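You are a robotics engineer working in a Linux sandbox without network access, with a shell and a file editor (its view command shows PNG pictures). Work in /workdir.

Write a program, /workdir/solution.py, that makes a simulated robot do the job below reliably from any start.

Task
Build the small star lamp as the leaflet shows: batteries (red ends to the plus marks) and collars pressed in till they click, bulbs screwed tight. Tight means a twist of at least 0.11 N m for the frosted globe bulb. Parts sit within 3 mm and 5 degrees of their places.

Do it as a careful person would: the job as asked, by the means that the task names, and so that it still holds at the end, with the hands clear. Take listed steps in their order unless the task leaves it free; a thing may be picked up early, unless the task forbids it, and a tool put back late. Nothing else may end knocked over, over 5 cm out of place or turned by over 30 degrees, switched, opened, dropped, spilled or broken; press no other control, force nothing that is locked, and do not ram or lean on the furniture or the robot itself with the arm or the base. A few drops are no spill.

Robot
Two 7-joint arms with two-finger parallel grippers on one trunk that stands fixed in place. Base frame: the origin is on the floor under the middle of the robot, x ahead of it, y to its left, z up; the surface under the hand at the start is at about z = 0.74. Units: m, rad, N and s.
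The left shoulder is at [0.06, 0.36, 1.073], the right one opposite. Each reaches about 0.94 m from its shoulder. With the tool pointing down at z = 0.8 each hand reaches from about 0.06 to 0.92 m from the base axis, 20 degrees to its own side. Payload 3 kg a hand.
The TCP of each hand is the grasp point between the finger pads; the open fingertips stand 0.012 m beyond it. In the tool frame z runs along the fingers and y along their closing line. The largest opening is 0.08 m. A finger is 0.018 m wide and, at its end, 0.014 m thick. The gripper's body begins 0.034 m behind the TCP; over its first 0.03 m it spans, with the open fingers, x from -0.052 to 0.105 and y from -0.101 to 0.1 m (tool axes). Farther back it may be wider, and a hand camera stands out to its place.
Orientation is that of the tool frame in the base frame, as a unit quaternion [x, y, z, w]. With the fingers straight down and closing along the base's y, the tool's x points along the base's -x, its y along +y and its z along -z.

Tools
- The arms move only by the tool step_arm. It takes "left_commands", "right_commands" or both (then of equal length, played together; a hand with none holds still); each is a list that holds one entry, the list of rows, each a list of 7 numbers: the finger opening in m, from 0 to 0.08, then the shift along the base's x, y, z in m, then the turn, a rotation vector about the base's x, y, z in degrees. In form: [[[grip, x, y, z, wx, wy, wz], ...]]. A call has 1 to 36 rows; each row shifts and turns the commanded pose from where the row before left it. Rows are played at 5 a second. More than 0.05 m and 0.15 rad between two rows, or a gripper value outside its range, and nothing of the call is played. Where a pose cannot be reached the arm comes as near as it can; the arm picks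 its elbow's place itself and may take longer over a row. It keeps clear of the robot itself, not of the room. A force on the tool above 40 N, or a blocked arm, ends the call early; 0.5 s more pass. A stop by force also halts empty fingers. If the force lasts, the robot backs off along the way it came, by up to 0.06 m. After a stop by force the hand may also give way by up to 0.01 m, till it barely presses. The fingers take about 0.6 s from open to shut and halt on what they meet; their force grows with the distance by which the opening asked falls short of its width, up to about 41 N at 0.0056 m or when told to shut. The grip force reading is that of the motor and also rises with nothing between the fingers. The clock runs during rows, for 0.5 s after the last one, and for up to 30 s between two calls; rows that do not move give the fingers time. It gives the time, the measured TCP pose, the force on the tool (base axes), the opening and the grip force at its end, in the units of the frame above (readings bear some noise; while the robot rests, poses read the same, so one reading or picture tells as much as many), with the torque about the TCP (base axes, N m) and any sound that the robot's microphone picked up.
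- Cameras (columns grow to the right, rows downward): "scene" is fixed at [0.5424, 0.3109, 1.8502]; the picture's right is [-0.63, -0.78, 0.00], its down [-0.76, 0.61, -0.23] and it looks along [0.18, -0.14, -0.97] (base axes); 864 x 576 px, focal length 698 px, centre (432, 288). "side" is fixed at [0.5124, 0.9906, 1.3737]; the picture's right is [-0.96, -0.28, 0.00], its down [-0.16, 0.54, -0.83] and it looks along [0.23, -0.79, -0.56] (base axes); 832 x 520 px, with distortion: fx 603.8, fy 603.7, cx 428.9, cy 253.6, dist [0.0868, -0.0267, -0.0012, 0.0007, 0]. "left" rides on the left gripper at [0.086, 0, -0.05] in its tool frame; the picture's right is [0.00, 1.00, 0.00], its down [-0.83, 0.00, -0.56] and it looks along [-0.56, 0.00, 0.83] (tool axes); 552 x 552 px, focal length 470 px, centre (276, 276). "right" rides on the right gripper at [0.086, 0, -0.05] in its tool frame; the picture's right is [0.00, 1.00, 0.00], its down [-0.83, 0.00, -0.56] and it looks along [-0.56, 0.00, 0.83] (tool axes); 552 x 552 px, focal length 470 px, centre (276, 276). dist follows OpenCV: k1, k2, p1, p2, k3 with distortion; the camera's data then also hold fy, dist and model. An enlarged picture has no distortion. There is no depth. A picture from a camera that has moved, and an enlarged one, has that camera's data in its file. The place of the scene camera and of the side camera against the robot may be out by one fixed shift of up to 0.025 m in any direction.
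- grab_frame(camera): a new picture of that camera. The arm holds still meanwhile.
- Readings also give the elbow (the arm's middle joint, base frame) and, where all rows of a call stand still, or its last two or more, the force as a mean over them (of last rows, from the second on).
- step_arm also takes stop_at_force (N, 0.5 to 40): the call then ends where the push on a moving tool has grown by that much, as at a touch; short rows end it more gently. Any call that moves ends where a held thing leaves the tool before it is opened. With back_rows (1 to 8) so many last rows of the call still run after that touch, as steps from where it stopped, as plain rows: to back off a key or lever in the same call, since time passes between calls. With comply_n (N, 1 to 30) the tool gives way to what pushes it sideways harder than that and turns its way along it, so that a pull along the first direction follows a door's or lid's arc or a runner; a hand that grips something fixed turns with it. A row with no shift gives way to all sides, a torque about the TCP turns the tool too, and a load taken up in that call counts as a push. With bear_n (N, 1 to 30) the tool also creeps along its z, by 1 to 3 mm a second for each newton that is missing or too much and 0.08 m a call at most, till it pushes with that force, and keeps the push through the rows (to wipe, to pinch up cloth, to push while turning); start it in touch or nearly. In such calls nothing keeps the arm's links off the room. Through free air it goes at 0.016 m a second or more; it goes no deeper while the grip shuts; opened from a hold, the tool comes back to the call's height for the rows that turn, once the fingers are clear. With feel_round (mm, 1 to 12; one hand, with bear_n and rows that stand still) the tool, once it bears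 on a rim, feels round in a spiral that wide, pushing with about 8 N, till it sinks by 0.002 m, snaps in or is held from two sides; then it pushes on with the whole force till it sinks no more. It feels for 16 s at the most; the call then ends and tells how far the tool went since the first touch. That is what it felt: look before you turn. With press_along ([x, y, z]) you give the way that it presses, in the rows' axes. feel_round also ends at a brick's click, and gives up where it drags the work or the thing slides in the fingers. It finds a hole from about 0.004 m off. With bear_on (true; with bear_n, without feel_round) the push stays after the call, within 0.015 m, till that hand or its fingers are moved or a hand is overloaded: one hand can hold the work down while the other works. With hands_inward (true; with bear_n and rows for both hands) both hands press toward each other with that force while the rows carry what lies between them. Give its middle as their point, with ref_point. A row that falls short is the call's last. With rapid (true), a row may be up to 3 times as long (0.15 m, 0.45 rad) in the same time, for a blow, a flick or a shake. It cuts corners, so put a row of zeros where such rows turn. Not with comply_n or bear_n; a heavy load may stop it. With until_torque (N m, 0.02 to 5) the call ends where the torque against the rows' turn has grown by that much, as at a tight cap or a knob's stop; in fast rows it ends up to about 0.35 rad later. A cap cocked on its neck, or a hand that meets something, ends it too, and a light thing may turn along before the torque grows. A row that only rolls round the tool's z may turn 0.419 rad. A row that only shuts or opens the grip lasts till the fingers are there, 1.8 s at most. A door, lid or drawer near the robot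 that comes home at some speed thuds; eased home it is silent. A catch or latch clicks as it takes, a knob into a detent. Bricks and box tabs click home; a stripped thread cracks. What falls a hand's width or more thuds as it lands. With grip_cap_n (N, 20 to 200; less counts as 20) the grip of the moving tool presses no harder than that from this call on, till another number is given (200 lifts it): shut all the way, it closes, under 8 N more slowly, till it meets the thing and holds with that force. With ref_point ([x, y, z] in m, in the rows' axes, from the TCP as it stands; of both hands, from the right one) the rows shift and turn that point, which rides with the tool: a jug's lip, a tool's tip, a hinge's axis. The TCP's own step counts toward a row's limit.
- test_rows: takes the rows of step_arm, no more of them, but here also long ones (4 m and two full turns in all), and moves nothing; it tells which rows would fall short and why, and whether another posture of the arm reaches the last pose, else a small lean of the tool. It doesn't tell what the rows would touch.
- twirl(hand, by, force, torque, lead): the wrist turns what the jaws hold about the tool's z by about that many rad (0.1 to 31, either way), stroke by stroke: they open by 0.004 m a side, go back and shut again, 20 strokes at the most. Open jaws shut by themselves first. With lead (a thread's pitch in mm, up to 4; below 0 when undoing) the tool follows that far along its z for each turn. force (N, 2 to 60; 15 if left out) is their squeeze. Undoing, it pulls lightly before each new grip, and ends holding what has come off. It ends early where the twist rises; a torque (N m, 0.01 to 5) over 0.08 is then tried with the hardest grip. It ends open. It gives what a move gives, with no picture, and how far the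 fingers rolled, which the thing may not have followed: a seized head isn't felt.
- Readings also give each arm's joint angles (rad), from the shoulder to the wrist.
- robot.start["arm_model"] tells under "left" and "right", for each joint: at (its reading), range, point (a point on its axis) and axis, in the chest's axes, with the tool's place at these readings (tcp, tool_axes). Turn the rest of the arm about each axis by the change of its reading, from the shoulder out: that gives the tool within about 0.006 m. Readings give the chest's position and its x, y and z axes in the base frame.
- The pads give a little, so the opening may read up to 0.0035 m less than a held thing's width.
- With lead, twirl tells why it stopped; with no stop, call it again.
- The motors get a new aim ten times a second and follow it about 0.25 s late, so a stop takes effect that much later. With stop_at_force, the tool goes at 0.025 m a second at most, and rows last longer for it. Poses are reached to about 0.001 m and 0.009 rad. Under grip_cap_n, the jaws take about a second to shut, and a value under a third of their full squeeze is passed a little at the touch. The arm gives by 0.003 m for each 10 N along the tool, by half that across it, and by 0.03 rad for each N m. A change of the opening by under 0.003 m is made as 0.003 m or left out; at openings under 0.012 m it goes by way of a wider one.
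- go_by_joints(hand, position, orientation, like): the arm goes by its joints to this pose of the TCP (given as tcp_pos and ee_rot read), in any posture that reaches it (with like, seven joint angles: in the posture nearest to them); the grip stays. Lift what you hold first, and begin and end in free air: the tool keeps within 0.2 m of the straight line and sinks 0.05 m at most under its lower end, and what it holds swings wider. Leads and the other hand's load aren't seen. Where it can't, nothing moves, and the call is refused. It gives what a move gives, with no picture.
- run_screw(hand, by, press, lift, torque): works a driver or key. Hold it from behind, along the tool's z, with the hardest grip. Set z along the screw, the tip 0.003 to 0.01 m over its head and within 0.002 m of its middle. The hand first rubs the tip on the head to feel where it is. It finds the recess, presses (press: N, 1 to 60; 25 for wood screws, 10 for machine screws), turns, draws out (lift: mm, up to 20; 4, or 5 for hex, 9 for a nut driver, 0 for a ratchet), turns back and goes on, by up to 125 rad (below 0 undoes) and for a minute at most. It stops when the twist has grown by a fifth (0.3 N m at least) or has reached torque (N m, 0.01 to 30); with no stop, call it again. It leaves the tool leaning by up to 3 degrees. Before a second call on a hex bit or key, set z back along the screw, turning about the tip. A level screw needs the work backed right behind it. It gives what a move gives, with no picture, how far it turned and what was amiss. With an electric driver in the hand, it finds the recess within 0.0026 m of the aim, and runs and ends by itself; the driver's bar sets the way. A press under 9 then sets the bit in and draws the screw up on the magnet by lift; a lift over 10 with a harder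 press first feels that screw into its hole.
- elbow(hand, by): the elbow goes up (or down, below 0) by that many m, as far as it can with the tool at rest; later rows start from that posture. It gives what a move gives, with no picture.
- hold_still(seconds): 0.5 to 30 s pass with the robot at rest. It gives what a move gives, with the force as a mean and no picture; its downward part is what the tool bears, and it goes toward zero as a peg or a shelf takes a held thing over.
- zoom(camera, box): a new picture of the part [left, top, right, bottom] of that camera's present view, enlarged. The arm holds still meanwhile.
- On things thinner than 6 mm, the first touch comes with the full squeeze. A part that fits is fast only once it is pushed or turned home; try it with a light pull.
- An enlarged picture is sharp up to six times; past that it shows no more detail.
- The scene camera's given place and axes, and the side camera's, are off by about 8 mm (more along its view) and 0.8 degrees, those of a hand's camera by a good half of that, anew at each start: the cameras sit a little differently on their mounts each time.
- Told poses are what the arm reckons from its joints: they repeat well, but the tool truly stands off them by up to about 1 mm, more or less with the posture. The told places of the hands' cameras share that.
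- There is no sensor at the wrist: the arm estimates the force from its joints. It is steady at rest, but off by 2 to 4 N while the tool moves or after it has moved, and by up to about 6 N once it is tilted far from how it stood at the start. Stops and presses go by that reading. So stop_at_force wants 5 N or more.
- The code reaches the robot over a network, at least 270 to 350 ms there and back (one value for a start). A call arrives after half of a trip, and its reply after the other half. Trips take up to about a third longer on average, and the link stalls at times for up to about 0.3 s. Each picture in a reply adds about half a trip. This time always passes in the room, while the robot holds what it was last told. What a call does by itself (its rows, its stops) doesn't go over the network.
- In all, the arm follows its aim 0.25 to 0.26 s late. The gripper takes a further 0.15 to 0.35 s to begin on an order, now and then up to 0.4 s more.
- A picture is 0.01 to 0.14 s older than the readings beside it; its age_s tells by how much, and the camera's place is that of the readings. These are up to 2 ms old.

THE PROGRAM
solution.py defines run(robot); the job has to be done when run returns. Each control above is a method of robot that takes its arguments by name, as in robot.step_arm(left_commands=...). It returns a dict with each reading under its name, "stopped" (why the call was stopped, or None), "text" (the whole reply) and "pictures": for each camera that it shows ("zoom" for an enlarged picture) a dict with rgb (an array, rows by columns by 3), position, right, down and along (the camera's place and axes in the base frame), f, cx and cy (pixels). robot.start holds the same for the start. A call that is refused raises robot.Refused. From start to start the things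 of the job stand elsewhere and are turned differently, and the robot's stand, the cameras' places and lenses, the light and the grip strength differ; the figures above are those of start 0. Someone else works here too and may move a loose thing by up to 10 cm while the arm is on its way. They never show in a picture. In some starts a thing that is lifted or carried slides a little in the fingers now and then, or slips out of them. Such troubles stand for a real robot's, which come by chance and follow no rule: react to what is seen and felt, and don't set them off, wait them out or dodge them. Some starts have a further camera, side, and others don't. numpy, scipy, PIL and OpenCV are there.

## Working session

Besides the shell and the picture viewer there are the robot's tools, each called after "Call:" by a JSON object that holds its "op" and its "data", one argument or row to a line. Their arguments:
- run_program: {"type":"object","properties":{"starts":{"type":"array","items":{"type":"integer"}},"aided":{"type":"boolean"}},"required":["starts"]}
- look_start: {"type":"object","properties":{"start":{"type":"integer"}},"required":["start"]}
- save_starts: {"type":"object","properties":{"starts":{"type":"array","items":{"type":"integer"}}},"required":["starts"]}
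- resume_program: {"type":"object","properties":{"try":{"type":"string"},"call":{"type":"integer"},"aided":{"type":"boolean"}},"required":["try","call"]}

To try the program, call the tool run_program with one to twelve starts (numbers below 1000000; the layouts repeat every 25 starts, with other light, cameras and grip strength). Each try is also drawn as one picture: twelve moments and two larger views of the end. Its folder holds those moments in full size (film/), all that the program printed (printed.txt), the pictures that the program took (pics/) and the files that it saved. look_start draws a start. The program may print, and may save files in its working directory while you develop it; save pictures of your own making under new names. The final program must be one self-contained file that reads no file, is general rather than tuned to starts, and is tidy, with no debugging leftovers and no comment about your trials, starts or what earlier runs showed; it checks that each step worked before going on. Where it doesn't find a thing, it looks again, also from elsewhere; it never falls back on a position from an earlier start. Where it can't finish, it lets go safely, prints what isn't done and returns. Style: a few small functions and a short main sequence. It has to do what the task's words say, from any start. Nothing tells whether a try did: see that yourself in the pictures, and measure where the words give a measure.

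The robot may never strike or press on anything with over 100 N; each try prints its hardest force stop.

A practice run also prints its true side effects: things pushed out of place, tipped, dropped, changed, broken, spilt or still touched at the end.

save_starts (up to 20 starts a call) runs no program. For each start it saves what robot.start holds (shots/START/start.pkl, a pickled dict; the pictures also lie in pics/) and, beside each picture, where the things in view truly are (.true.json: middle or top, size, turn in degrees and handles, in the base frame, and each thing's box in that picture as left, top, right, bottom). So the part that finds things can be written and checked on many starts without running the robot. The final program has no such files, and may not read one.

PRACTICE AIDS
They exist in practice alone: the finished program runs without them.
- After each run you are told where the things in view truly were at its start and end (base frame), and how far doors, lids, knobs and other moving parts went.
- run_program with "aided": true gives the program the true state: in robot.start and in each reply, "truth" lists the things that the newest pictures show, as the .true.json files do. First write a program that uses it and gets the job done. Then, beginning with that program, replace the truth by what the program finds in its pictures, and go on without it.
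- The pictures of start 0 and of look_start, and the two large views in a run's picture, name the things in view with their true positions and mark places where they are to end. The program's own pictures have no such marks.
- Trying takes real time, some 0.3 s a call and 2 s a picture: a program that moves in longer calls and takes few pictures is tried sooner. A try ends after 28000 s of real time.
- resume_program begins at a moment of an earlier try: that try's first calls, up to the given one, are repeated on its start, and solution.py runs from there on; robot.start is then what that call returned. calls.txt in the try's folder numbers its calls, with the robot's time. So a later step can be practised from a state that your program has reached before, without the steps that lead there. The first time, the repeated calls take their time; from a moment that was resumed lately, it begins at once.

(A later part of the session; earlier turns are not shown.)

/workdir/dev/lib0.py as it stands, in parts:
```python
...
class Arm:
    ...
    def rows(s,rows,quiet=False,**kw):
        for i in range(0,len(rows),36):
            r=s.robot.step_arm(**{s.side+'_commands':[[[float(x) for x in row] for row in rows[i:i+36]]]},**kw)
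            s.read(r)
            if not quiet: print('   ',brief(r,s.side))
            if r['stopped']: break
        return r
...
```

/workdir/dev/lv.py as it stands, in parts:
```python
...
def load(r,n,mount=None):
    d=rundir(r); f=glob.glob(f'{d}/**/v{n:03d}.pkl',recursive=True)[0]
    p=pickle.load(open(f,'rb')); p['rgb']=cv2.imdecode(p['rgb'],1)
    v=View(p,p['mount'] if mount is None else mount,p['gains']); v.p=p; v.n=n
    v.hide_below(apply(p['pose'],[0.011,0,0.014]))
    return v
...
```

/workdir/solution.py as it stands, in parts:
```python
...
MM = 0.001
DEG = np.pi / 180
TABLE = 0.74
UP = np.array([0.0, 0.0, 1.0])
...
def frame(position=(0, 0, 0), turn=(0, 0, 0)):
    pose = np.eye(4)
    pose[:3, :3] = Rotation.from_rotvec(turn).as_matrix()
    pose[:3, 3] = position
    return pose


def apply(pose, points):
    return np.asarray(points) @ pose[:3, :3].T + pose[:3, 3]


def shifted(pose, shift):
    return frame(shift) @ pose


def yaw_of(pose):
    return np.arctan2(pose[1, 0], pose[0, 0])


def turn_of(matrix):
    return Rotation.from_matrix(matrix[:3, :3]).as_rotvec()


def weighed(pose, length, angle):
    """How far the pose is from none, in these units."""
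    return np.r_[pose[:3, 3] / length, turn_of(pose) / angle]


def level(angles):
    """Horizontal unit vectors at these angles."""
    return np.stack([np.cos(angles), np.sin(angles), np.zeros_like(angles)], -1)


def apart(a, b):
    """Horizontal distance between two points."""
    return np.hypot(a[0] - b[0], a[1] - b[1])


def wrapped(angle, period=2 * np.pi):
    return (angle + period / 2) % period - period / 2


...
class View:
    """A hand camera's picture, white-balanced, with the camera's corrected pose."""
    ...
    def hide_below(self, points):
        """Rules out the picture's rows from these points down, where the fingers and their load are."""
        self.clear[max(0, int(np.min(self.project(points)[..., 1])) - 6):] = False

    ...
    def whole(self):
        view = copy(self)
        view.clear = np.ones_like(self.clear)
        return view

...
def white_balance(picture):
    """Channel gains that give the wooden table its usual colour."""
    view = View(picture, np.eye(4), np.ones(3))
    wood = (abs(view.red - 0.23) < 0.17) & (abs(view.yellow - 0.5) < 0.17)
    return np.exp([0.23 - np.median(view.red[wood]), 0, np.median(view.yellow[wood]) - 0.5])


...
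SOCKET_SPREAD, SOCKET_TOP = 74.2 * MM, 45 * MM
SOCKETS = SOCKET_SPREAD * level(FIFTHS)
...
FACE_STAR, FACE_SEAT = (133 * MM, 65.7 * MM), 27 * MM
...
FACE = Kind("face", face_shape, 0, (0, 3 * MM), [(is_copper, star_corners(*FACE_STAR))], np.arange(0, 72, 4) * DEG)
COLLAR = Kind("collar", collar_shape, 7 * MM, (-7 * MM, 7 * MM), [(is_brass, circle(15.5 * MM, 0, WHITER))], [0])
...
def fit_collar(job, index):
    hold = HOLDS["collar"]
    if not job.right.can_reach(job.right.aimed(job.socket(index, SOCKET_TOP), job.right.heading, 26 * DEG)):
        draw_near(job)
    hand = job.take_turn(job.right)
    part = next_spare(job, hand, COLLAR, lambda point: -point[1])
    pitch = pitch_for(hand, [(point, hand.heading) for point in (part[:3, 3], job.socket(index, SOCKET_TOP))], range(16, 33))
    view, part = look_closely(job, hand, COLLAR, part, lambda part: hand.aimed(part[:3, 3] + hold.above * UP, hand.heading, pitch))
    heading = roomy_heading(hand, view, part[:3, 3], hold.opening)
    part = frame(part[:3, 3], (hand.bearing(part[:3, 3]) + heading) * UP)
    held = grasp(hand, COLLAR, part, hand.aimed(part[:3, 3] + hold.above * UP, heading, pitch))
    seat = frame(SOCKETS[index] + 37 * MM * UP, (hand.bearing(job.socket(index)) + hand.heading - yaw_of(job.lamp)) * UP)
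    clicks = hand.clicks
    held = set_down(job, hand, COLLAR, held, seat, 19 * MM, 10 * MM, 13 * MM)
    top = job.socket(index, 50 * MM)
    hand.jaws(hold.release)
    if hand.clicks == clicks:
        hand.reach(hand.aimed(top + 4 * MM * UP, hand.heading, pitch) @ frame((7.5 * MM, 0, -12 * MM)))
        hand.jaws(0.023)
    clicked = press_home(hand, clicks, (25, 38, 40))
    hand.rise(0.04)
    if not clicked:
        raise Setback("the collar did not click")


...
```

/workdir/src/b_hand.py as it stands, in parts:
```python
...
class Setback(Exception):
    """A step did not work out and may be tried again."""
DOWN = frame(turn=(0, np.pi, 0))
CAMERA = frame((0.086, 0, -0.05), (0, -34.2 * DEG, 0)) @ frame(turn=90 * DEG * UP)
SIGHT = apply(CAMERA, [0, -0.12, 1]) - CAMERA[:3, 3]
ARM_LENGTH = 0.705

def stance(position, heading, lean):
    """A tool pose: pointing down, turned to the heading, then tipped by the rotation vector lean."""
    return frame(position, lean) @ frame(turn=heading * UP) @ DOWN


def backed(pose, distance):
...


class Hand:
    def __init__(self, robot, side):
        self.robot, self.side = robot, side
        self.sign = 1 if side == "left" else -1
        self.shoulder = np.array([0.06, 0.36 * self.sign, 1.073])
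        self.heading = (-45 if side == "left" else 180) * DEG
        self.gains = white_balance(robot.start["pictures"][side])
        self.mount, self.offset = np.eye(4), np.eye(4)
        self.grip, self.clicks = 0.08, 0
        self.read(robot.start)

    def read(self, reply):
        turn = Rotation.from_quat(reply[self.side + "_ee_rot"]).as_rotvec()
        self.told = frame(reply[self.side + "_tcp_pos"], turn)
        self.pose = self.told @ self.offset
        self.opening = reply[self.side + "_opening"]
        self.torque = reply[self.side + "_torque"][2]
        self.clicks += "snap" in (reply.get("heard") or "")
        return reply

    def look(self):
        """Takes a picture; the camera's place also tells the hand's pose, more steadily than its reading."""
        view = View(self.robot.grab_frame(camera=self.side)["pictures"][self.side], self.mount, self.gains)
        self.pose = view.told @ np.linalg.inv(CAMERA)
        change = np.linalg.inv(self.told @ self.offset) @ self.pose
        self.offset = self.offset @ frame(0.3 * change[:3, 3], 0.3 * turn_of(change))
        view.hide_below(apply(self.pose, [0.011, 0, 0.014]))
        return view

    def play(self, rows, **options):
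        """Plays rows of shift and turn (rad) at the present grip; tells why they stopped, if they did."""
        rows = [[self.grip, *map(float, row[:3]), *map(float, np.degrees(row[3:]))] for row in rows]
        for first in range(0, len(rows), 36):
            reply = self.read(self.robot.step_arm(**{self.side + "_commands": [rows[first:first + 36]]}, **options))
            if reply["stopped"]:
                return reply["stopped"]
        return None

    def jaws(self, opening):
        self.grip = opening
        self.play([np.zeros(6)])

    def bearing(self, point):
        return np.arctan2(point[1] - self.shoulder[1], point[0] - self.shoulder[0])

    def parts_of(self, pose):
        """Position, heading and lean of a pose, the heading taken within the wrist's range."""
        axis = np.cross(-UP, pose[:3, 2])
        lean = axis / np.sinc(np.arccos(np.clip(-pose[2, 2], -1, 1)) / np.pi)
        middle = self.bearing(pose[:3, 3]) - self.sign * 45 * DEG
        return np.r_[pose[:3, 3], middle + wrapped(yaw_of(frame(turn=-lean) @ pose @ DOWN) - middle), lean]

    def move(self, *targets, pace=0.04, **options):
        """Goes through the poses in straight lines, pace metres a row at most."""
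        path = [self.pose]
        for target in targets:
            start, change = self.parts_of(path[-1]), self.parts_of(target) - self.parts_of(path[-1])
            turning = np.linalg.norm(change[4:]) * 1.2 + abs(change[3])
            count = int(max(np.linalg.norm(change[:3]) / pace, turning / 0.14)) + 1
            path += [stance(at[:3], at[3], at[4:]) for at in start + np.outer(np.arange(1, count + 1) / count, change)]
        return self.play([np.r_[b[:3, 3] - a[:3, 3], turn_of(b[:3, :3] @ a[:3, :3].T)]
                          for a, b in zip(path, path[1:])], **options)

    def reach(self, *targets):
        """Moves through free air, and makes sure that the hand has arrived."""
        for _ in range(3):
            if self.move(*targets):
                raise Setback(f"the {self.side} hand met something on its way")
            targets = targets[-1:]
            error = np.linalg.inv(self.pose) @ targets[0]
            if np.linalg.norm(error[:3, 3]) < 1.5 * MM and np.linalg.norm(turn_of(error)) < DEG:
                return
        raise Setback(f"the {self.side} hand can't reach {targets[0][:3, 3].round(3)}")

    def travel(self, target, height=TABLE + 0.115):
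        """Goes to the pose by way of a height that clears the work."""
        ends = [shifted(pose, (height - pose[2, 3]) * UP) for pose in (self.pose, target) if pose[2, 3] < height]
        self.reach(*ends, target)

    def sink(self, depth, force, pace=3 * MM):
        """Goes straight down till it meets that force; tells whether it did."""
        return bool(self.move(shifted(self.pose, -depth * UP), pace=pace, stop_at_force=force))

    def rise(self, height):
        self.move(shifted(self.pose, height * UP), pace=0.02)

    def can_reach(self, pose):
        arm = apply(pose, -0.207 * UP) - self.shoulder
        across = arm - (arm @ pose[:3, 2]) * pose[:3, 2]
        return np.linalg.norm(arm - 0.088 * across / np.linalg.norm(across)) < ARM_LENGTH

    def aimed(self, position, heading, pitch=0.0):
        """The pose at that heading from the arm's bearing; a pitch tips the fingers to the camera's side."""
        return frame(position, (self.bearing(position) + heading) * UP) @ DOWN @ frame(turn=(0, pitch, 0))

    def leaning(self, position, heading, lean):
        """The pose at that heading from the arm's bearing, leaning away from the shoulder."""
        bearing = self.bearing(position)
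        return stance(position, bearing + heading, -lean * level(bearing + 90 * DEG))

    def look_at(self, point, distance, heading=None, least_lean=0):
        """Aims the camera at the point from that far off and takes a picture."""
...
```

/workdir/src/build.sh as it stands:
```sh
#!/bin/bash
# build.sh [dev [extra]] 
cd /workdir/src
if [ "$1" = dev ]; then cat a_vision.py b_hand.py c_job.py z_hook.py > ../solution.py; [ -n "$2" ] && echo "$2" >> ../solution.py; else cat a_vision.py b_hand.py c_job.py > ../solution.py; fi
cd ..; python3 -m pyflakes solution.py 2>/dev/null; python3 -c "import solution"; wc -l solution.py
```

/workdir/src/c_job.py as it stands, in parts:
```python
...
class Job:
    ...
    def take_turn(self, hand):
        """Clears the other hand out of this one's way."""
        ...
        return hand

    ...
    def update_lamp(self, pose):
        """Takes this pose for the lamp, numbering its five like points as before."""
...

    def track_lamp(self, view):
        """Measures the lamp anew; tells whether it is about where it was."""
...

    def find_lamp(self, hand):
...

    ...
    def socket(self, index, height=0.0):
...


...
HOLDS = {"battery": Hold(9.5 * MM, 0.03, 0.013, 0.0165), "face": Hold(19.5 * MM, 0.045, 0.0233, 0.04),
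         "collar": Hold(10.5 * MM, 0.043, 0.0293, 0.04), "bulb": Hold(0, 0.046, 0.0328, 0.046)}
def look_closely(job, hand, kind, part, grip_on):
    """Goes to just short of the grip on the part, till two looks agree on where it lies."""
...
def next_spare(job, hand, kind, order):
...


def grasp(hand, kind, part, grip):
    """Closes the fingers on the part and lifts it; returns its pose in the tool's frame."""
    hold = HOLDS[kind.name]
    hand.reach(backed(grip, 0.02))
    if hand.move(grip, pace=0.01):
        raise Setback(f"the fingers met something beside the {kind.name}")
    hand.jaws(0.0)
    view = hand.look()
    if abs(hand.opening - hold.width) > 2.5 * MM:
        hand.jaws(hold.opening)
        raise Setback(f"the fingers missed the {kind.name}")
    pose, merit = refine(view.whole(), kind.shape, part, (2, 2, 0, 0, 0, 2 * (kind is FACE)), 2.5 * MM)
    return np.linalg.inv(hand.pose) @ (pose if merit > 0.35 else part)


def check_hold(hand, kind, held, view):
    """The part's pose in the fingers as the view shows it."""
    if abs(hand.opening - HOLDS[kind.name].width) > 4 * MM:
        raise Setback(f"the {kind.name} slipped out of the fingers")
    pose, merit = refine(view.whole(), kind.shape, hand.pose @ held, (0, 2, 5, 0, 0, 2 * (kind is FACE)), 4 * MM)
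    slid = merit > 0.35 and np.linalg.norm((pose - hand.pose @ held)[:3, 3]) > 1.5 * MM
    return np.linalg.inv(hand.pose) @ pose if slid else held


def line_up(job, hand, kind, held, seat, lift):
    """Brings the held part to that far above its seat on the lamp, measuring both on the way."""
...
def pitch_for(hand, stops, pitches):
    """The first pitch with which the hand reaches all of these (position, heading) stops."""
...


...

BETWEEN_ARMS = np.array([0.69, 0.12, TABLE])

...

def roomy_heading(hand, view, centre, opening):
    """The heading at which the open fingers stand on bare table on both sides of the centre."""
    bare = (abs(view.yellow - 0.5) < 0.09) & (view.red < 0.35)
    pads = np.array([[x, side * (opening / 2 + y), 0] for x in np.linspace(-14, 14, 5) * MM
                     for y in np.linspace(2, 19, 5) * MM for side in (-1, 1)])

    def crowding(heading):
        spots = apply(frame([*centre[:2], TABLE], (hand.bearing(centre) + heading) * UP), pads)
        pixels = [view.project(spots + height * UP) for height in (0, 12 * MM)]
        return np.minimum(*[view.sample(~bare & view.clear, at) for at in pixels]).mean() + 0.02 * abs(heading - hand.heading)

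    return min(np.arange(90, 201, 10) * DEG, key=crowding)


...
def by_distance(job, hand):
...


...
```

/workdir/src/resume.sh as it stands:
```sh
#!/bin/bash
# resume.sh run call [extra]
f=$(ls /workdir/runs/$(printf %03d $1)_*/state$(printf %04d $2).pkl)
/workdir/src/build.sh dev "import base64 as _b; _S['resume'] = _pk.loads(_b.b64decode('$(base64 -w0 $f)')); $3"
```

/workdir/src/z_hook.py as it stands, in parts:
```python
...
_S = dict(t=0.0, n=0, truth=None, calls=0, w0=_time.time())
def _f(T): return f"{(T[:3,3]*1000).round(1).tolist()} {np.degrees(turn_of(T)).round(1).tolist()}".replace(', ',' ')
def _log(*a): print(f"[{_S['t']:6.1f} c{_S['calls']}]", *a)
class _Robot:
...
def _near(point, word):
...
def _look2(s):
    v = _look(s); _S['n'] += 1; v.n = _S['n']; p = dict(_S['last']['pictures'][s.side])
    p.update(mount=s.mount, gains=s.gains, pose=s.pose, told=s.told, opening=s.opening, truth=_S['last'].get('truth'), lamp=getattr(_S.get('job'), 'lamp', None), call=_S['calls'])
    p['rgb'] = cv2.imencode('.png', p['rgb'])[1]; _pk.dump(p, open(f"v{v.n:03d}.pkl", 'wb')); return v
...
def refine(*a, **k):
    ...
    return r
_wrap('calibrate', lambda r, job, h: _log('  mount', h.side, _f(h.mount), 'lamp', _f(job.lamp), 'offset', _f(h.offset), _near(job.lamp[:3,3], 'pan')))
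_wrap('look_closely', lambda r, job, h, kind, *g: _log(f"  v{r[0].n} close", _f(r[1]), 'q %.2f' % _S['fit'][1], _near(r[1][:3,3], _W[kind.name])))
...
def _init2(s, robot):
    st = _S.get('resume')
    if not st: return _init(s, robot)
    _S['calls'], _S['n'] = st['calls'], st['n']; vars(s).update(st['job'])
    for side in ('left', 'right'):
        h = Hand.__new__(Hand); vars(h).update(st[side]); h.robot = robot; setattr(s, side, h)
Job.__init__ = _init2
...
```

View /workdir/view/lay.png

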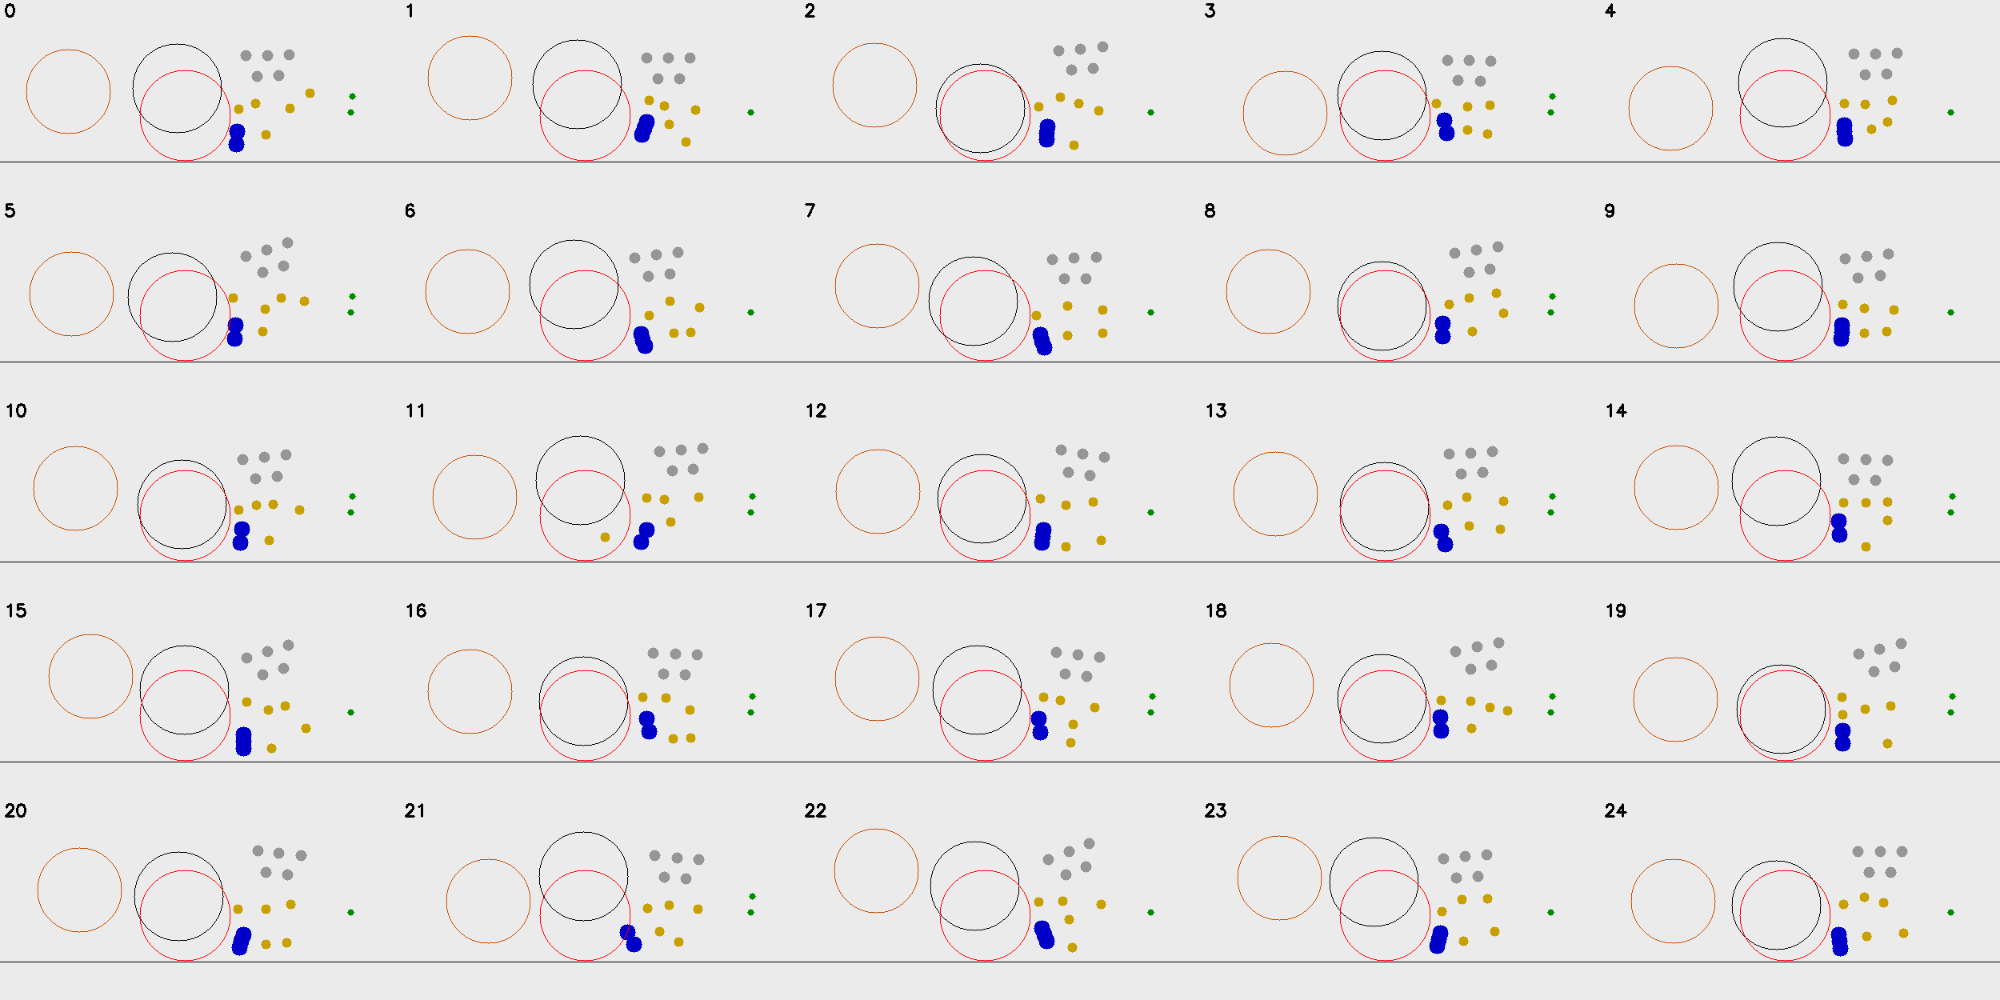

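```bash
cd /workdir; cp -r src src_v1; python3 - <<'E'
import re
p='src/b_hand.py'; s=open(p).read()
a=s.index('class Hand:'); b=s.index('    def can_reach')
s=s[:a]+'''class Hand:
    """One arm. Its pose is where it was last measured, its aim where it has been told to be."""

    def __init__(self, robot, side):
        self.robot, self.side = robot, side
        self.sign = 1 if side == "left" else -1
        self.shoulder = np.array([0.06, 0.36 * self.sign, 1.073])
        self.heading = (-45 if side == "left" else 180) * DEG
        self.gains, self.mount = white_balance(robot.start["pictures"][side]), np.eye(4)
        self.grip, self.clicks, self.load = 0.08, 0, None
        self.read(robot.start)
        self.aim = self.pose

    def read(self, reply):
        turn = Rotation.from_quat(reply[self.side + "_ee_rot"]).as_rotvec()
        self.pose = frame(reply[self.side + "_tcp_pos"], turn)
        self.opening = reply[self.side + "_opening"]
        self.torque = reply[self.side + "_torque"][2]
        self.clicks += "snap" in (reply.get("heard") or "")

    def look(self):
        """Takes a picture; the camera's place also tells the hand's pose, more steadily than its reading."""
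        view = View(self.robot.grab_frame(camera=self.side)["pictures"][self.side], self.mount, self.gains)
        self.pose = self.aim = view.told @ np.linalg.inv(CAMERA)
        view.hide_below(apply(self.pose, [0.011, 0, 0.014]))
        return view

    def play(self, rows, **options):
        """Plays rows of shift and turn (rad) at the present grip; tells whether they were stopped."""
        for first in range(0, len(rows), 36):
            batch = [[self.grip, *map(float, row[:3]), *map(float, np.degrees(row[3:]))] for row in rows[first:first + 36]]
            reply = self.robot.step_arm(**{self.side + "_commands": [batch]}, **options)
            self.read(reply)
            if reply["stopped"]:
                self.aim = self.pose
                return True
        for row in rows:
            self.aim = frame(self.aim[:3, 3] + row[:3], turn_of(frame(turn=row[3:]) @ self.aim))
        return False

    def jaws(self, opening):
        self.grip = opening
        self.play([np.zeros(6)])

    def bearing(self, point):
        return np.arctan2(point[1] - self.shoulder[1], point[0] - self.shoulder[0])

    def parts_of(self, pose):
        """Position, heading and lean of a pose, the heading taken within the wrist's range."""
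        axis = np.cross(-UP, pose[:3, 2])
        lean = axis / np.sinc(np.arccos(np.clip(-pose[2, 2], -1, 1)) / np.pi)
        middle = self.bearing(pose[:3, 3]) - self.sign * 45 * DEG
        return np.r_[pose[:3, 3], middle + wrapped(yaw_of(frame(turn=-lean) @ pose @ DOWN) - middle), lean]

    def move(self, *targets, pace=0.04, **options):
        """Goes through the poses in straight lines, pace metres a row at most."""
        path = [self.aim]
        for target in targets:
            start, change = self.parts_of(path[-1]), self.parts_of(target) - self.parts_of(path[-1])
            turning = np.linalg.norm(change[4:]) * 1.2 + abs(change[3])
            count = int(max(np.linalg.norm(change[:3]) / pace, turning / 0.14)) + 1
            path += [stance(at[:3], at[3], at[4:]) for at in start + np.outer(np.arange(1, count + 1) / count, change)]
        return self.play([np.r_[b[:3, 3] - a[:3, 3], turn_of(b[:3, :3] @ a[:3, :3].T)]
                          for a, b in zip(path, path[1:])], **options)

    def reach(self, *targets):
        """Moves through free air, and makes sure that the hand has arrived."""
        for _ in range(3):
            if self.move(*targets):
                raise Setback(f"the {self.side} hand was stopped on its way")
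            targets = targets[-1:]
            if abs(weighed(np.linalg.inv(self.pose) @ targets[0], 3 * MM, DEG)).max() < 1:
                return
            self.aim = self.pose
        raise Setback(f"the {self.side} hand can't reach {targets[0][:3, 3].round(3)}")

    def travel(self, target, height=TABLE + 0.115):
        """Goes to the pose by way of a height that clears the work."""
        ends = [shifted(pose, (height - pose[2, 3]) * UP) for pose in (self.aim, target) if pose[2, 3] < height]
        self.reach(*ends, target)

    def feel(self, *targets, force=14):
        """Goes slowly through the poses till it meets that force; tells whether it did."""
        return self.move(*targets, pace=4 * MM, stop_at_force=force)

    def press(self, force, depth=0.035):
        """Presses down, drawing in a little, since the arm gives way outward under load."""
        way = -UP - 0.2 * level(self.bearing(self.aim[:3, 3]))
        return self.feel(shifted(self.aim, depth * way), force=force)

    def rise(self, height):
        self.move(shifted(self.pose, height * UP), pace=0.02)

'''+s[b:]
s=s.replace("ARM_LENGTH = 0.705","ARM_LENGTH = 0.697")
open(p,'w').write(s)
p='src/z_hook.py'; s=open(p).read()
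s=s.replace("told=s.told, ","").replace(", 'offset', _f(h.offset)","")
s=s.replace("h = Hand.__new__(Hand); vars(h).update(st[side]); h.robot = robot; setattr(s, side, h)","h = Hand.__new__(Hand); h.load = None; vars(h).update(st[side]); h.aim = st[side].get('aim', h.pose); h.robot = robot; setattr(s, side, h)")
open(p,'w').write(s)

p='src/c_job.py'; s=open(p).read()
a=s.index('def grasp('); b=s.index('def check_hold')
s=s[:a]+'''def grasp(hand, kind, part, grip):
    """Closes the fingers on the part; returns its pose in the tool's frame."""
    hold = HOLDS[kind.name]
    hand.reach(backed(grip, 0.02))
    if hand.feel(grip, force=18):
        raise Setback(f"the fingers met something beside the {kind.name}")
    hand.jaws(0.0)
    view = hand.look()
    if abs(hand.opening - hold.width) > 2.5 * MM:
        hand.jaws(hold.opening)
        raise Setback(f"the fingers missed the {kind.name}")
    pose, merit = refine(view.whole(), kind.shape, part, (2 * (kind is FACE), 2, 0, 0, 0, 2 * (kind is FACE)), 2.5 * MM)
    return np.linalg.inv(hand.pose) @ (pose if merit > 0.35 else part)


'''+s[b:]
a=s.index('BETWEEN_ARMS = '); b=s.index('def roomy_heading')
s=s[:a]+'''BETWEEN_ARMS = frame((0.66, 0.145, TABLE), 5 * DEG * UP)


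def draw_near(job):
    """Slides the lamp by the face's knob to where both hands reach all of its sockets."""
    if apart(job.lamp[:3, 3], BETWEEN_ARMS[:3, 3]) < 0.015:
        return
    hand, hold = job.take_turn(job.left), HOLDS["face"]
    hand.grip = hold.opening
    if not job.track_lamp(hand.look_at(job.lamp[:3, 3] + 0.03 * UP, 0.22, 0)):
        job.find_lamp(hand)
    knob = job.lamp[:3, 3] + (FACE_SEAT + hold.above) * UP
    grip = hand.aimed(knob, 0, pitch_for(hand, [(knob, 0)], range(0, -21, -2)))
    hand.travel(backed(grip, 0.04))
    grasp(hand, FACE, shifted(job.lamp, FACE_SEAT * UP), grip)
    held = np.linalg.inv(hand.pose) @ job.lamp
    turned = job.lamp @ frame(turn=wrapped(yaw_of(BETWEEN_ARMS) - yaw_of(job.lamp), 72 * DEG) * UP)
    way = (BETWEEN_ARMS - job.lamp)[:3, 3]
    hand.move(*[shifted(turned, way * axes) @ np.linalg.inv(held) for axes in ([1, 0, 0], [1, 1, 0])], pace=0.015)
    job.lamp = hand.pose @ held
    job.update_lamp(job.lamp)
    hand.jaws(hold.release)
    hand.rise(0.05)


'''+s[b:]
open(p,'w').write(s)
E
cat > dev/x2.py <<'E'
def run(robot):
  robot=_Robot(robot); job=Job(robot); _S['job']=job
  try:
    draw_near(job); _log('lamp',_f(job.lamp))
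    hand=job.take_turn(job.right); hold=HOLDS['collar']
    index=by_distance(job,hand)[-1]
    part = next_spare(job, hand, COLLAR, lambda point: point[1])
    pitch = pitch_for(hand, [(point, hand.heading) for point in (part[:3, 3], job.socket(index, SOCKET_TOP))], range(16, 33)); _log('pitch',pitch/DEG,index)
    view, part = look_closely(job, hand, COLLAR, part, lambda part: hand.aimed(part[:3, 3] + hold.above * UP, hand.heading, pitch))
    part = frame(part[:3, 3], (hand.bearing(part[:3, 3]) + hand.heading) * UP)
    held = grasp(hand, COLLAR, part, hand.aimed(part[:3, 3] + hold.above * UP, hand.heading, pitch))
    seat = frame(SOCKETS[index] + 37 * MM * UP, (hand.bearing(job.socket(index)) + hand.heading - yaw_of(job.lamp)) * UP)
    def at(lift,dx=0,dy=0): return job.lamp@seat@frame((dx*MM,dy*MM,lift*MM))@np.linalg.inv(held)
    def gap(): return round(((hand.pose @ held)[2, 3] - (job.lamp @ seat)[2, 3])*1000,1)
    def off(): return _f(np.linalg.inv(job.lamp@seat)@hand.pose@held)
    for mode,dx,dy in (('plain',0,0),('feel',1.8,0),('helix',1.8,0),('feel',-1.8,0),('helix',-1.8,0),('feel',0,2.2),('helix',0,1.8),('feel',0,0),('feel',2.5,-2)):
        _log('=====',mode,dx,dy)
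        held=line_up(job,hand,COLLAR,held,seat,19*MM)
        if mode=='plain': hand.feel(at(19,dx,dy),at(4.5,dx,dy))
        if mode=='feel':
            hand.move(at(19,dx,dy),at(16,dx,dy))
            hand.play([np.zeros(6)]*3,bear_n=8,feel_round=3,press_along=[0,0,-1]); print([l for l in _S['last']['text'].split('\n') if 'feel' in l or 'felt' in l or 'touch' in l]); hand.aim=hand.pose
        if mode=='helix':
            hand.move(at(19,dx,dy),at(16,dx,dy))
            pts=[at(15-k*0.35,dx+1.3*np.cos(k*np.pi/4),dy+1.3*np.sin(k*np.pi/4)) for k in range(17)]
            hand.feel(*pts,at(4.5,dx,dy))
        _log('gap',gap(),off(),_S['last']['right_ft_force'])
        v=hand.look(); _log('  ',v.n,off(),_near(job.socket(index,.045),'collar'),_near(job.socket(index),'pan'))
        if gap()>10:
            hand.rise(0.006); v=hand.look(); hand.feel(at(19),at(4.5)); _log('gap2',gap())
            if gap()>10: break
        hand.jaws(hold.release); hand.move(shifted(hand.pose,(1.5-gap())*MM*UP+0.001*UP)); hand.jaws(0.0); v=hand.look(); _log('  regrasp',_near(job.socket(index,.045),'collar'))
        z=(job.lamp@seat)[2,3]+0.001; c=hand.pose@held
        held=np.linalg.inv(hand.pose)@frame([*c[:2,3],z],yaw_of(c)*UP)
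        hand.rise(0.02)
  except Exception: print(_tb.format_exc())
E
src/resume.sh 16 73 "" && cat dev/x2.py >> solution.py && python3 -c "import solution"
```

```text
1012 solution.py
```

Call:
{"op": "resume_program", "data": {
  "try": "016_start0",
  "call": 73,
  "aided": true
}}

```text
start 0: the program ran to its end; ended at 152 s after 16 calls; force stops 0; side effects: none; picture: runs/020_start0/film.png
truly, at the start (base frame, m): black star pan middle [0.774, 0.147, 0.762], turned -96.0 degrees; copper star face middle [0.763, 0.485, 0.753], turned -68.0 degrees; blue battery middle [0.598, -0.039, 0.753], turned -92.0 degrees; blue battery middle [0.639, -0.041, 0.753], turned -91.0 degrees; brass collar middle [0.708, -0.045, 0.747], turned -114.0 degrees; brass collar middle [0.727, -0.098, 0.747], turned -84.0 degrees; brass collar middle [0.711, -0.206, 0.747], turned -89.0 degrees; brass collar middle [0.628, -0.132, 0.747], turned -114.0 degrees; brass collar middle [0.76, -0.269, 0.747], turned -68.0 degrees; frosted globe bulb middle [0.876, -0.069, 0.773], turned -89.0 degrees; frosted globe bulb middle [0.877, -0.137, 0.773], turned -89.0 degrees; frosted globe bulb middle [0.878, -0.205, 0.773], turned -89.0 degrees; frosted globe bulb middle [0.812, -0.104, 0.773], turned -89.0 degrees; frosted globe bulb middle [0.813, -0.172, 0.773], turned -89.0 degrees; gingerbread fence middle [0.699, -0.397, 0.77], turned -90.0 degrees; flat-topped fir biscuit middle [0.749, -0.402, 0.785], turned -90.0 degrees
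truly, at the end (base frame, m): black star pan middle [0.674, 0.15, 0.762], turned -85.0 degrees; copper star face middle [0.673, 0.15, 0.78], turned -85.0 degrees; brass collar middle [0.708, -0.045, 0.747], turned -114.0 degrees; brass collar middle [0.727, -0.098, 0.747], turned -84.0 degrees; brass collar middle [0.711, -0.206, 0.747], turned -89.0 degrees; brass collar middle [0.628, -0.132, 0.747], turned -114.0 degrees; brass collar middle [0.682, -0.258, 0.747], turned -72.0 degrees; frosted globe bulb middle [0.876, -0.069, 0.773], turned -89.0 degrees; frosted globe bulb middle [0.877, -0.137, 0.773], turned -89.0 degrees; frosted globe bulb middle [0.878, -0.205, 0.773], turned -89.0 degrees; frosted globe bulb middle [0.812, -0.104, 0.773], turned -89.0 degrees; frosted globe bulb middle [0.813, -0.172, 0.773], turned -89.0 degrees; gingerbread fence middle [0.699, -0.397, 0.77], turned -90.0 degrees; gingerbread side wall middle [0.799, -0.45, 0.784], turned -90.0 degrees; bulb stand middle [0.845, -0.138, 0.75], turned -89.0 degrees; slotted biscuit stand middle [0.799, -0.45, 0.751], turned -90.0 degrees
[ 123.4 c76]   v23 lamp [763.1 149.6 740.2] [0.0 0.0 -5.9] q 1.00
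[ 129.4 c79]      l {'stop_at_force': 18} [0.7628, 0.1506, 0.7864] f [0.7, 0.0, 1.0] tq 0.05 op 0.0451   
[ 131.3 c81]   v24 grasp held [-2.5 -0.6 20.8] [-16.9 -179.2 -0.0] shift [2.1 -0.1 0.0] [0.0 0.0 -0.3] q 0.40 op 0.0231 err [0.4 0.9 -1.3] [-0.0 -0.0 0.3] truth [0.775, 0.149, 0.78] yaw -96.0 tilt 0
[ 137.6 c84] lamp [660.3 147.5 740.0] [0.0 0.0 5.2]
[ 148.3 c87]   v25 sight collar [[728.1, -97.6, 747.0], [708.5, -43.5, 747.0], [711.6, -205.9, 747.0], [759.5, -271.0, 747.0], [627.0, -131.3, 747.0]]
[ 148.3 c87] pitch 24.0 0
[ 151.3 c89]   v26 sight collar []
[ 151.3 c89] !!!! setback the collar is no longer where it was
Traceback (most recent call last):
  File "solution.py", line 1021, in run
    view, part = look_closely(job, hand, COLLAR, part, lambda part: hand.aimed(part[:3, 3] + hold.above * UP, hand.heading, pitch))
                 ~~~~~~~~~~~~^^^^^^^^^^^^^^^^^^^^^^^^^^^^^^^^^^^^^^^^^^^^^^^^^^^^^^^^^^^^^^^^^^^^^^^^^^^^^^^^^^^^^^^^^^^^^^^^^^^^^^
  File "solution.py", line 966, in g
    r = f(*a, **k); after(r, *a, **k); return r
  File "solution.py", line 614, in look_closely
    raise Setback(f"the {kind.name} is no longer where it was")
<run_path>.Setback: the collar is no longer where it was
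```

```bash
cd /workdir; python3 - <<'E'
s=open('dev/x2.py').read()
old=s[s.index("    part = next_spare"):s.index("    part = frame(part[:3, 3], (hand")]
new="    for _ in range(3):\n      try:\n"+''.join('    '+l+'\n' for l in old.rstrip('\n').split('\n'))+"        break\n      except Setback: pass\n"
open('dev/x2.py','w').write(s.replace(old,new).replace("lambda point: point[1]","lambda point: -point[1]"))
E
src/resume.sh 16 73 "" && cat dev/x2.py >> solution.py && python3 -c "import solution"
```

```text
1012 solution.py
```

Call:
{"op": "resume_program", "data": {
  "try": "016_start0",
  "call": 73,
  "aided": true
}}

```text
start 0: the program ran to its end; ended at 230 s after 75 calls; force stops 0; side effects: none; picture: runs/021_start0/film.png
truly, at the start (base frame, m): black star pan middle [0.774, 0.147, 0.762], turned -96.0 degrees; copper star face middle [0.763, 0.485, 0.753], turned -68.0 degrees; blue battery middle [0.598, -0.039, 0.753], turned -92.0 degrees; blue battery middle [0.639, -0.041, 0.753], turned -91.0 degrees; brass collar middle [0.708, -0.045, 0.747], turned -114.0 degrees; brass collar middle [0.727, -0.098, 0.747], turned -84.0 degrees; brass collar middle [0.711, -0.206, 0.747], turned -89.0 degrees; brass collar middle [0.628, -0.132, 0.747], turned -114.0 degrees; brass collar middle [0.76, -0.269, 0.747], turned -68.0 degrees; frosted globe bulb middle [0.876, -0.069, 0.773], turned -89.0 degrees; frosted globe bulb middle [0.877, -0.137, 0.773], turned -89.0 degrees; frosted globe bulb middle [0.878, -0.205, 0.773], turned -89.0 degrees; frosted globe bulb middle [0.812, -0.104, 0.773], turned -89.0 degrees; frosted globe bulb middle [0.813, -0.172, 0.773], turned -89.0 degrees; gingerbread fence middle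 [0.699, -0.397, 0.77], turned -90.0 degrees; flat-topped fir biscuit middle [0.749, -0.402, 0.785], turned -90.0 degrees
truly, at the end (base frame, m): black star pan middle [0.673, 0.147, 0.762], turned -86.0 degrees; copper star face middle [0.672, 0.147, 0.78], turned -86.0 degrees; brass collar middle [0.771, 0.002, 0.747], turned -113.0 degrees; brass collar middle [0.734, 0.151, 0.778], turned -72.0 degrees; brass collar middle [0.711, -0.206, 0.747], turned -89.0 degrees; brass collar middle [0.628, -0.132, 0.747], turned -114.0 degrees; brass collar middle [0.76, -0.269, 0.747], turned -68.0 degrees; frosted globe bulb middle [0.876, -0.069, 0.773], turned -89.0 degrees; frosted globe bulb middle [0.877, -0.137, 0.773], turned -89.0 degrees; frosted globe bulb middle [0.878, -0.205, 0.773], turned -89.0 degrees; frosted globe bulb middle [0.812, -0.104, 0.773], turned -89.0 degrees; frosted globe bulb middle [0.813, -0.172, 0.773], turned -89.0 degrees; battery rest middle [0.62, -0.04, 0.744], turned -92.0 degrees; bulb stand middle [0.845, -0.138, 0.75], turned -89.0 degrees; leaflet middle [1.086, 0.079, 0.873], turned -103.0 degrees
[ 188.1 c115]    35 [4.2 3.0 0.7] [0.1 0.6 -0.0] truth [0.735, 0.149, 0.779] yaw -69.0 tilt 0 truth [0.674, 0.146, 0.762] yaw -87.0 tilt 0
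[ 192.2 c119]   regrasp truth [0.734, 0.151, 0.779] yaw -68.0 tilt 0
[ 193.9 c120] ===== helix 1.8 0
[ 195.4 c122]   v37 hold change [0.0 0.1 1.1] [-0.0 0.0 -0.0] op 0.0293 q 0.72 at [721.2 143.2 832. ] truth [0.722, 0.143, 0.833] yaw -68.0 tilt 0
[ 195.4 c122]   v37 lamp [659.9 146.6 740.4] [0.0 0.0 3.4] q 0.89
[ 197.1 c124]   v38 hold change [0.0 1.0 -2.4] [-0.0 -0.0 0.0] op 0.0293 q 0.30 at [734.5 151.1 795.9] truth [0.735, 0.151, 0.796] yaw -69.0 tilt 0
[ 204.6 c127]      r {'stop_at_force': 14} [0.7321, 0.149, 0.7955] f [1.1, 1.0, 0.1] tq 0.17 op 0.0293   
[ 204.6 c127] gap 4.7 [2.5 0.2 4.7] [-0.1 -0.1 0.2] [1.1, 1.0, 0.1]
[ 204.6 c128]    39 [1.4 -0.1 4.4] [0.0 -0.1 0.1] truth [0.733, 0.15, 0.782] yaw -69.0 tilt 0 truth [0.673, 0.147, 0.762] yaw -86.0 tilt 0
[ 208.9 c132]   regrasp truth [0.734, 0.151, 0.778] yaw -69.0 tilt 0
[ 210.7 c133] ===== feel -1.8 0
[ 211.9 c135]   v41 hold change [-0.0 0.1 -1.5] [-0.0 0.0 -0.0] op 0.029 q 0.56 at [720.3 140.  830.5] truth [0.722, 0.141, 0.833] yaw -69.0 tilt 0
[ 211.9 c135]   v41 lamp [659.9 146.3 740.1] [0.0 0.0 3.2] q 0.90
[ 213.5 c137]   v42 hold change [0.0 0.6 -3.7] [0.0 -0.0 -0.0] op 0.029 q 0.47 at [734.3 150.3 791.9] truth [0.736, 0.152, 0.798] yaw -69.0 tilt 0
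[ 221.7 c140]      r {'bear_n': 8, 'feel_round': 3, 'press_along': [0, 0, -1]} [0.7318, 0.1492, 0.796] f [0.6, 0.5, 0.5] tq 0.16 op 0.0288 stopped in row 3 (right hand): it sank and bears again, or i  
['the right tool went since the first touch: [-0.0031, -0.0017, -0.0108]']
[ 221.7 c140] gap -1.6 [2.3 0.3 -1.6] [0.2 0.0 -0.1] [0.6, 0.5, 0.5]
[ 221.7 c141]    43 [1.0 -0.1 -1.8] [0.2 -0.0 -0.1] truth [0.734, 0.151, 0.781] yaw -69.0 tilt 7 truth [0.673, 0.147, 0.762] yaw -86.0 tilt 0
[ 226.0 c145]   regrasp truth [0.734, 0.151, 0.778] yaw -72.0 tilt 0
[ 227.8 c146] ===== helix -1.8 0
[ 229.2 c148] !!!! setback the collar slipped out of the fingers
Traceback (most recent call last):
  File "solution.py", line 1034, in run
    held=line_up(job,hand,COLLAR,held,seat,19*MM)
  File "solution.py", line 656, in line_up
    held = check_hold(hand, kind, held, view)
  File "solution.py", line 966, in g
    r = f(*a, **k); after(r, *a, **k); return r
  File "solution.py", line 642, in check_hold
    raise Setback(f"the {kind.name} slipped out of the fingers")
<run_path>.Setback: the collar slipped out of the fingers
```

```bash
cd /workdir; cut -c1-230 runs/021_start0/printed.txt | head -60
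```

```text
[ 123.4 c76]   v23 lamp [763.4 149.7 740.2] [0.0 0.0 -5.9] q 1.00
[ 129.3 c79]      l {'stop_at_force': 18} [0.7626, 0.1508, 0.7869] f [0.6, -0.2, 1.3] tq 0.15 op 0.0451   
[ 131.2 c81]   v24 grasp held [-1.5 -0.5 20.4] [17.3 179.1 -0.0] shift [1.8 3.8 0.0] [0.0 0.0 2.3] q 0.33 op 0.0231 err [1.4 0.6 -0.9] [0.0 0.1 0.3] truth [0.775, 0.149, 0.78] yaw -96.0 tilt 0
[ 138.0 c84] lamp [661.0 147.7 740.0] [0.0 0.0 5.1]
[ 148.0 c87]   v25 sight collar [[728.0, -98.1, 747.0], [708.4, -44.0, 747.0], [711.2, -206.4, 747.0], [759.4, -271.3, 747.0], [627.0, -131.6, 747.0]]
[ 148.0 c87] pitch 25.0 0
[ 151.7 c89]   v26 sight collar [[726.6, -99.5, 747.0], [771.8, 2.2, 747.0]]
[ 154.1 c91]   v27 sight collar [[726.2, -98.6, 747.0], [772.1, 3.2, 747.0]]
[ 154.1 c91]   v27 close [726.2 -98.6 747.0] [0.0 0.0 0.0] q 1.00 truth [0.727, -0.098, 0.747] yaw -84.0 tilt 0
[ 157.8 c93]      r {'stop_at_force': 18} [0.7261, -0.1003, 0.7575] f [0.6, 0.8, 0.6] tq 0.12 op 0.0429   
[ 159.7 c95]   v28 grasp held [-4.2 -0.2 9.2] [0.0 154.9 -0.1] shift [0.0 0.4 0.0] [0.0 0.0 0.0] q 0.58 op 0.0293 err [-0.3 0.6 0.3] [0.1 0.1 0.0] truth [0.727, -0.099, 0.747] yaw -84.0 tilt 0
[ 159.7 c95] ===== plain 0 0
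[ 162.9 c97]   v29 hold change [0.0 0.1 0.5] [-0.0 0.0 -0.0] op 0.0293 q 0.70 at [721.  144.6 832.2] truth [0.722, 0.145, 0.832] yaw -68.0 tilt 0
[ 162.9 c97]   v29 lamp [661.3 149.1 740.0] [0.0 0.0 4.1] q 0.90
[ 164.9 c99]   v30 hold change [0.0 0.4 0.5] [-0.0 0.0 0.0] op 0.0293 q 0.76 at [735.7 154.  795.8] truth [0.736, 0.154, 0.796] yaw -68.0 tilt 0
[ 168.3 c101]      r {'stop_at_force': 14} [0.7344, 0.1531, 0.7921] f [0.1, 0.7, 0.8] tq 0.05 op 0.0293   
[ 168.3 c101] gap 5.0 [1.4 0.2 5.0] [-0.3 -0.1 -0.2] [0.1, 0.7, 0.8]
[ 168.3 c102]    31 [0.2 -0.3 4.9] [-0.2 -0.1 -0.3] truth [0.735, 0.155, 0.782] yaw -69.0 tilt 0 truth [0.674, 0.15, 0.762] yaw -86.0 tilt 0
[ 172.7 c106]   regrasp truth [0.735, 0.154, 0.778] yaw -69.0 tilt 0
[ 174.5 c107] ===== feel 1.8 0
[ 176.5 c109]   v33 hold change [-0.0 0.1 0.0] [-0.0 0.0 0.0] op 0.0293 q 0.52 at [722.  144.5 831.7] truth [0.723, 0.145, 0.832] yaw -68.0 tilt 0
[ 176.5 c109]   v33 lamp [661.6 148.7 740.5] [0.0 0.0 4.0] q 0.89
[ 178.1 c111]   v34 hold change [0.0 0.5 0.1] [0.0 0.0 0.0] op 0.0293 q 0.57 at [735.8 154.2 796. ] truth [0.737, 0.155, 0.796] yaw -69.0 tilt 0
[ 188.1 c114]      r {'bear_n': 8, 'feel_round': 3, 'press_along': [0, 0, -1]} [0.7334, 0.1475, 0.79] f [-0.8, -3.3, 2.4] tq 0.2 op 0.0293 stopped in row 3 (right hand): it sank and bears again, or i  
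['the right tool went since the first touch: [-0.0009, -0.0041, 0.0]']
[ 188.1 c114] gap 1.1 [5.2 3.6 1.1] [-0.0 0.8 -0.1] [-0.8, -3.3, 2.4]
[ 188.1 c115]    35 [4.2 3.0 0.7] [0.1 0.6 -0.0] truth [0.735, 0.149, 0.779] yaw -69.0 tilt 0 truth [0.674, 0.146, 0.762] yaw -87.0 tilt 0
[ 192.2 c119]   regrasp truth [0.734, 0.151, 0.779] yaw -68.0 tilt 0
[ 193.9 c120] ===== helix 1.8 0
[ 195.4 c122]   v37 hold change [0.0 0.1 1.1] [-0.0 0.0 -0.0] op 0.0293 q 0.72 at [721.2 143.2 832. ] truth [0.722, 0.143, 0.833] yaw -68.0 tilt 0
[ 195.4 c122]   v37 lamp [659.9 146.6 740.4] [0.0 0.0 3.4] q 0.89
[ 197.1 c124]   v38 hold change [0.0 1.0 -2.4] [-0.0 -0.0 0.0] op 0.0293 q 0.30 at [734.5 151.1 795.9] truth [0.735, 0.151, 0.796] yaw -69.0 tilt 0
[ 204.6 c127]      r {'stop_at_force': 14} [0.7321, 0.149, 0.7955] f [1.1, 1.0, 0.1] tq 0.17 op 0.0293   
[ 204.6 c127] gap 4.7 [2.5 0.2 4.7] [-0.1 -0.1 0.2] [1.1, 1.0, 0.1]
[ 204.6 c128]    39 [1.4 -0.1 4.4] [0.0 -0.1 0.1] truth [0.733, 0.15, 0.782] yaw -69.0 tilt 0 truth [0.673, 0.147, 0.762] yaw -86.0 tilt 0
[ 208.9 c132]   regrasp truth [0.734, 0.151, 0.778] yaw -69.0 tilt 0
[ 210.7 c133] ===== feel -1.8 0
[ 211.9 c135]   v41 hold change [-0.0 0.1 -1.5] [-0.0 0.0 -0.0] op 0.029 q 0.56 at [720.3 140.  830.5] truth [0.722, 0.141, 0.833] yaw -69.0 tilt 0
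[ 211.9 c135]   v41 lamp [659.9 146.3 740.1] [0.0 0.0 3.2] q 0.90
[ 213.5 c137]   v42 hold change [0.0 0.6 -3.7] [0.0 -0.0 -0.0] op 0.029 q 0.47 at [734.3 150.3 791.9] truth [0.736, 0.152, 0.798] yaw -69.0 tilt 0
[ 221.7 c140]      r {'bear_n': 8, 'feel_round': 3, 'press_along': [0, 0, -1]} [0.7318, 0.1492, 0.796] f [0.6, 0.5, 0.5] tq 0.16 op 0.0288 stopped in row 3 (right hand): it sank and bears again, or i  
['the right tool went since the first touch: [-0.0031, -0.0017, -0.0108]']
[ 221.7 c140] gap -1.6 [2.3 0.3 -1.6] [0.2 0.0 -0.1] [0.6, 0.5, 0.5]
[ 221.7 c141]    43 [1.0 -0.1 -1.8] [0.2 -0.0 -0.1] truth [0.734, 0.151, 0.781] yaw -69.0 tilt 7 truth [0.673, 0.147, 0.762] yaw -86.0 tilt 0
[ 226.0 c145]   regrasp truth [0.734, 0.151, 0.778] yaw -72.0 tilt 0
[ 227.8 c146] ===== helix -1.8 0
[ 229.2 c148] !!!! setback the collar slipped out of the fingers
Traceback (most recent call last):
  File "solution.py", line 1034, in run
    held=line_up(job,hand,COLLAR,held,seat,19*MM)
  File "solution.py", line 656, in line_up
    held = check_hold(hand, kind, held, view)
  File "solution.py", line 966, in g
    r = f(*a, **k); after(r, *a, **k); return r
  File "solution.py", line 642, in check_hold
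    raise Setback(f"the {kind.name} slipped out of the fingers")
<run_path>.Setback: the collar slipped out of the fingers
```

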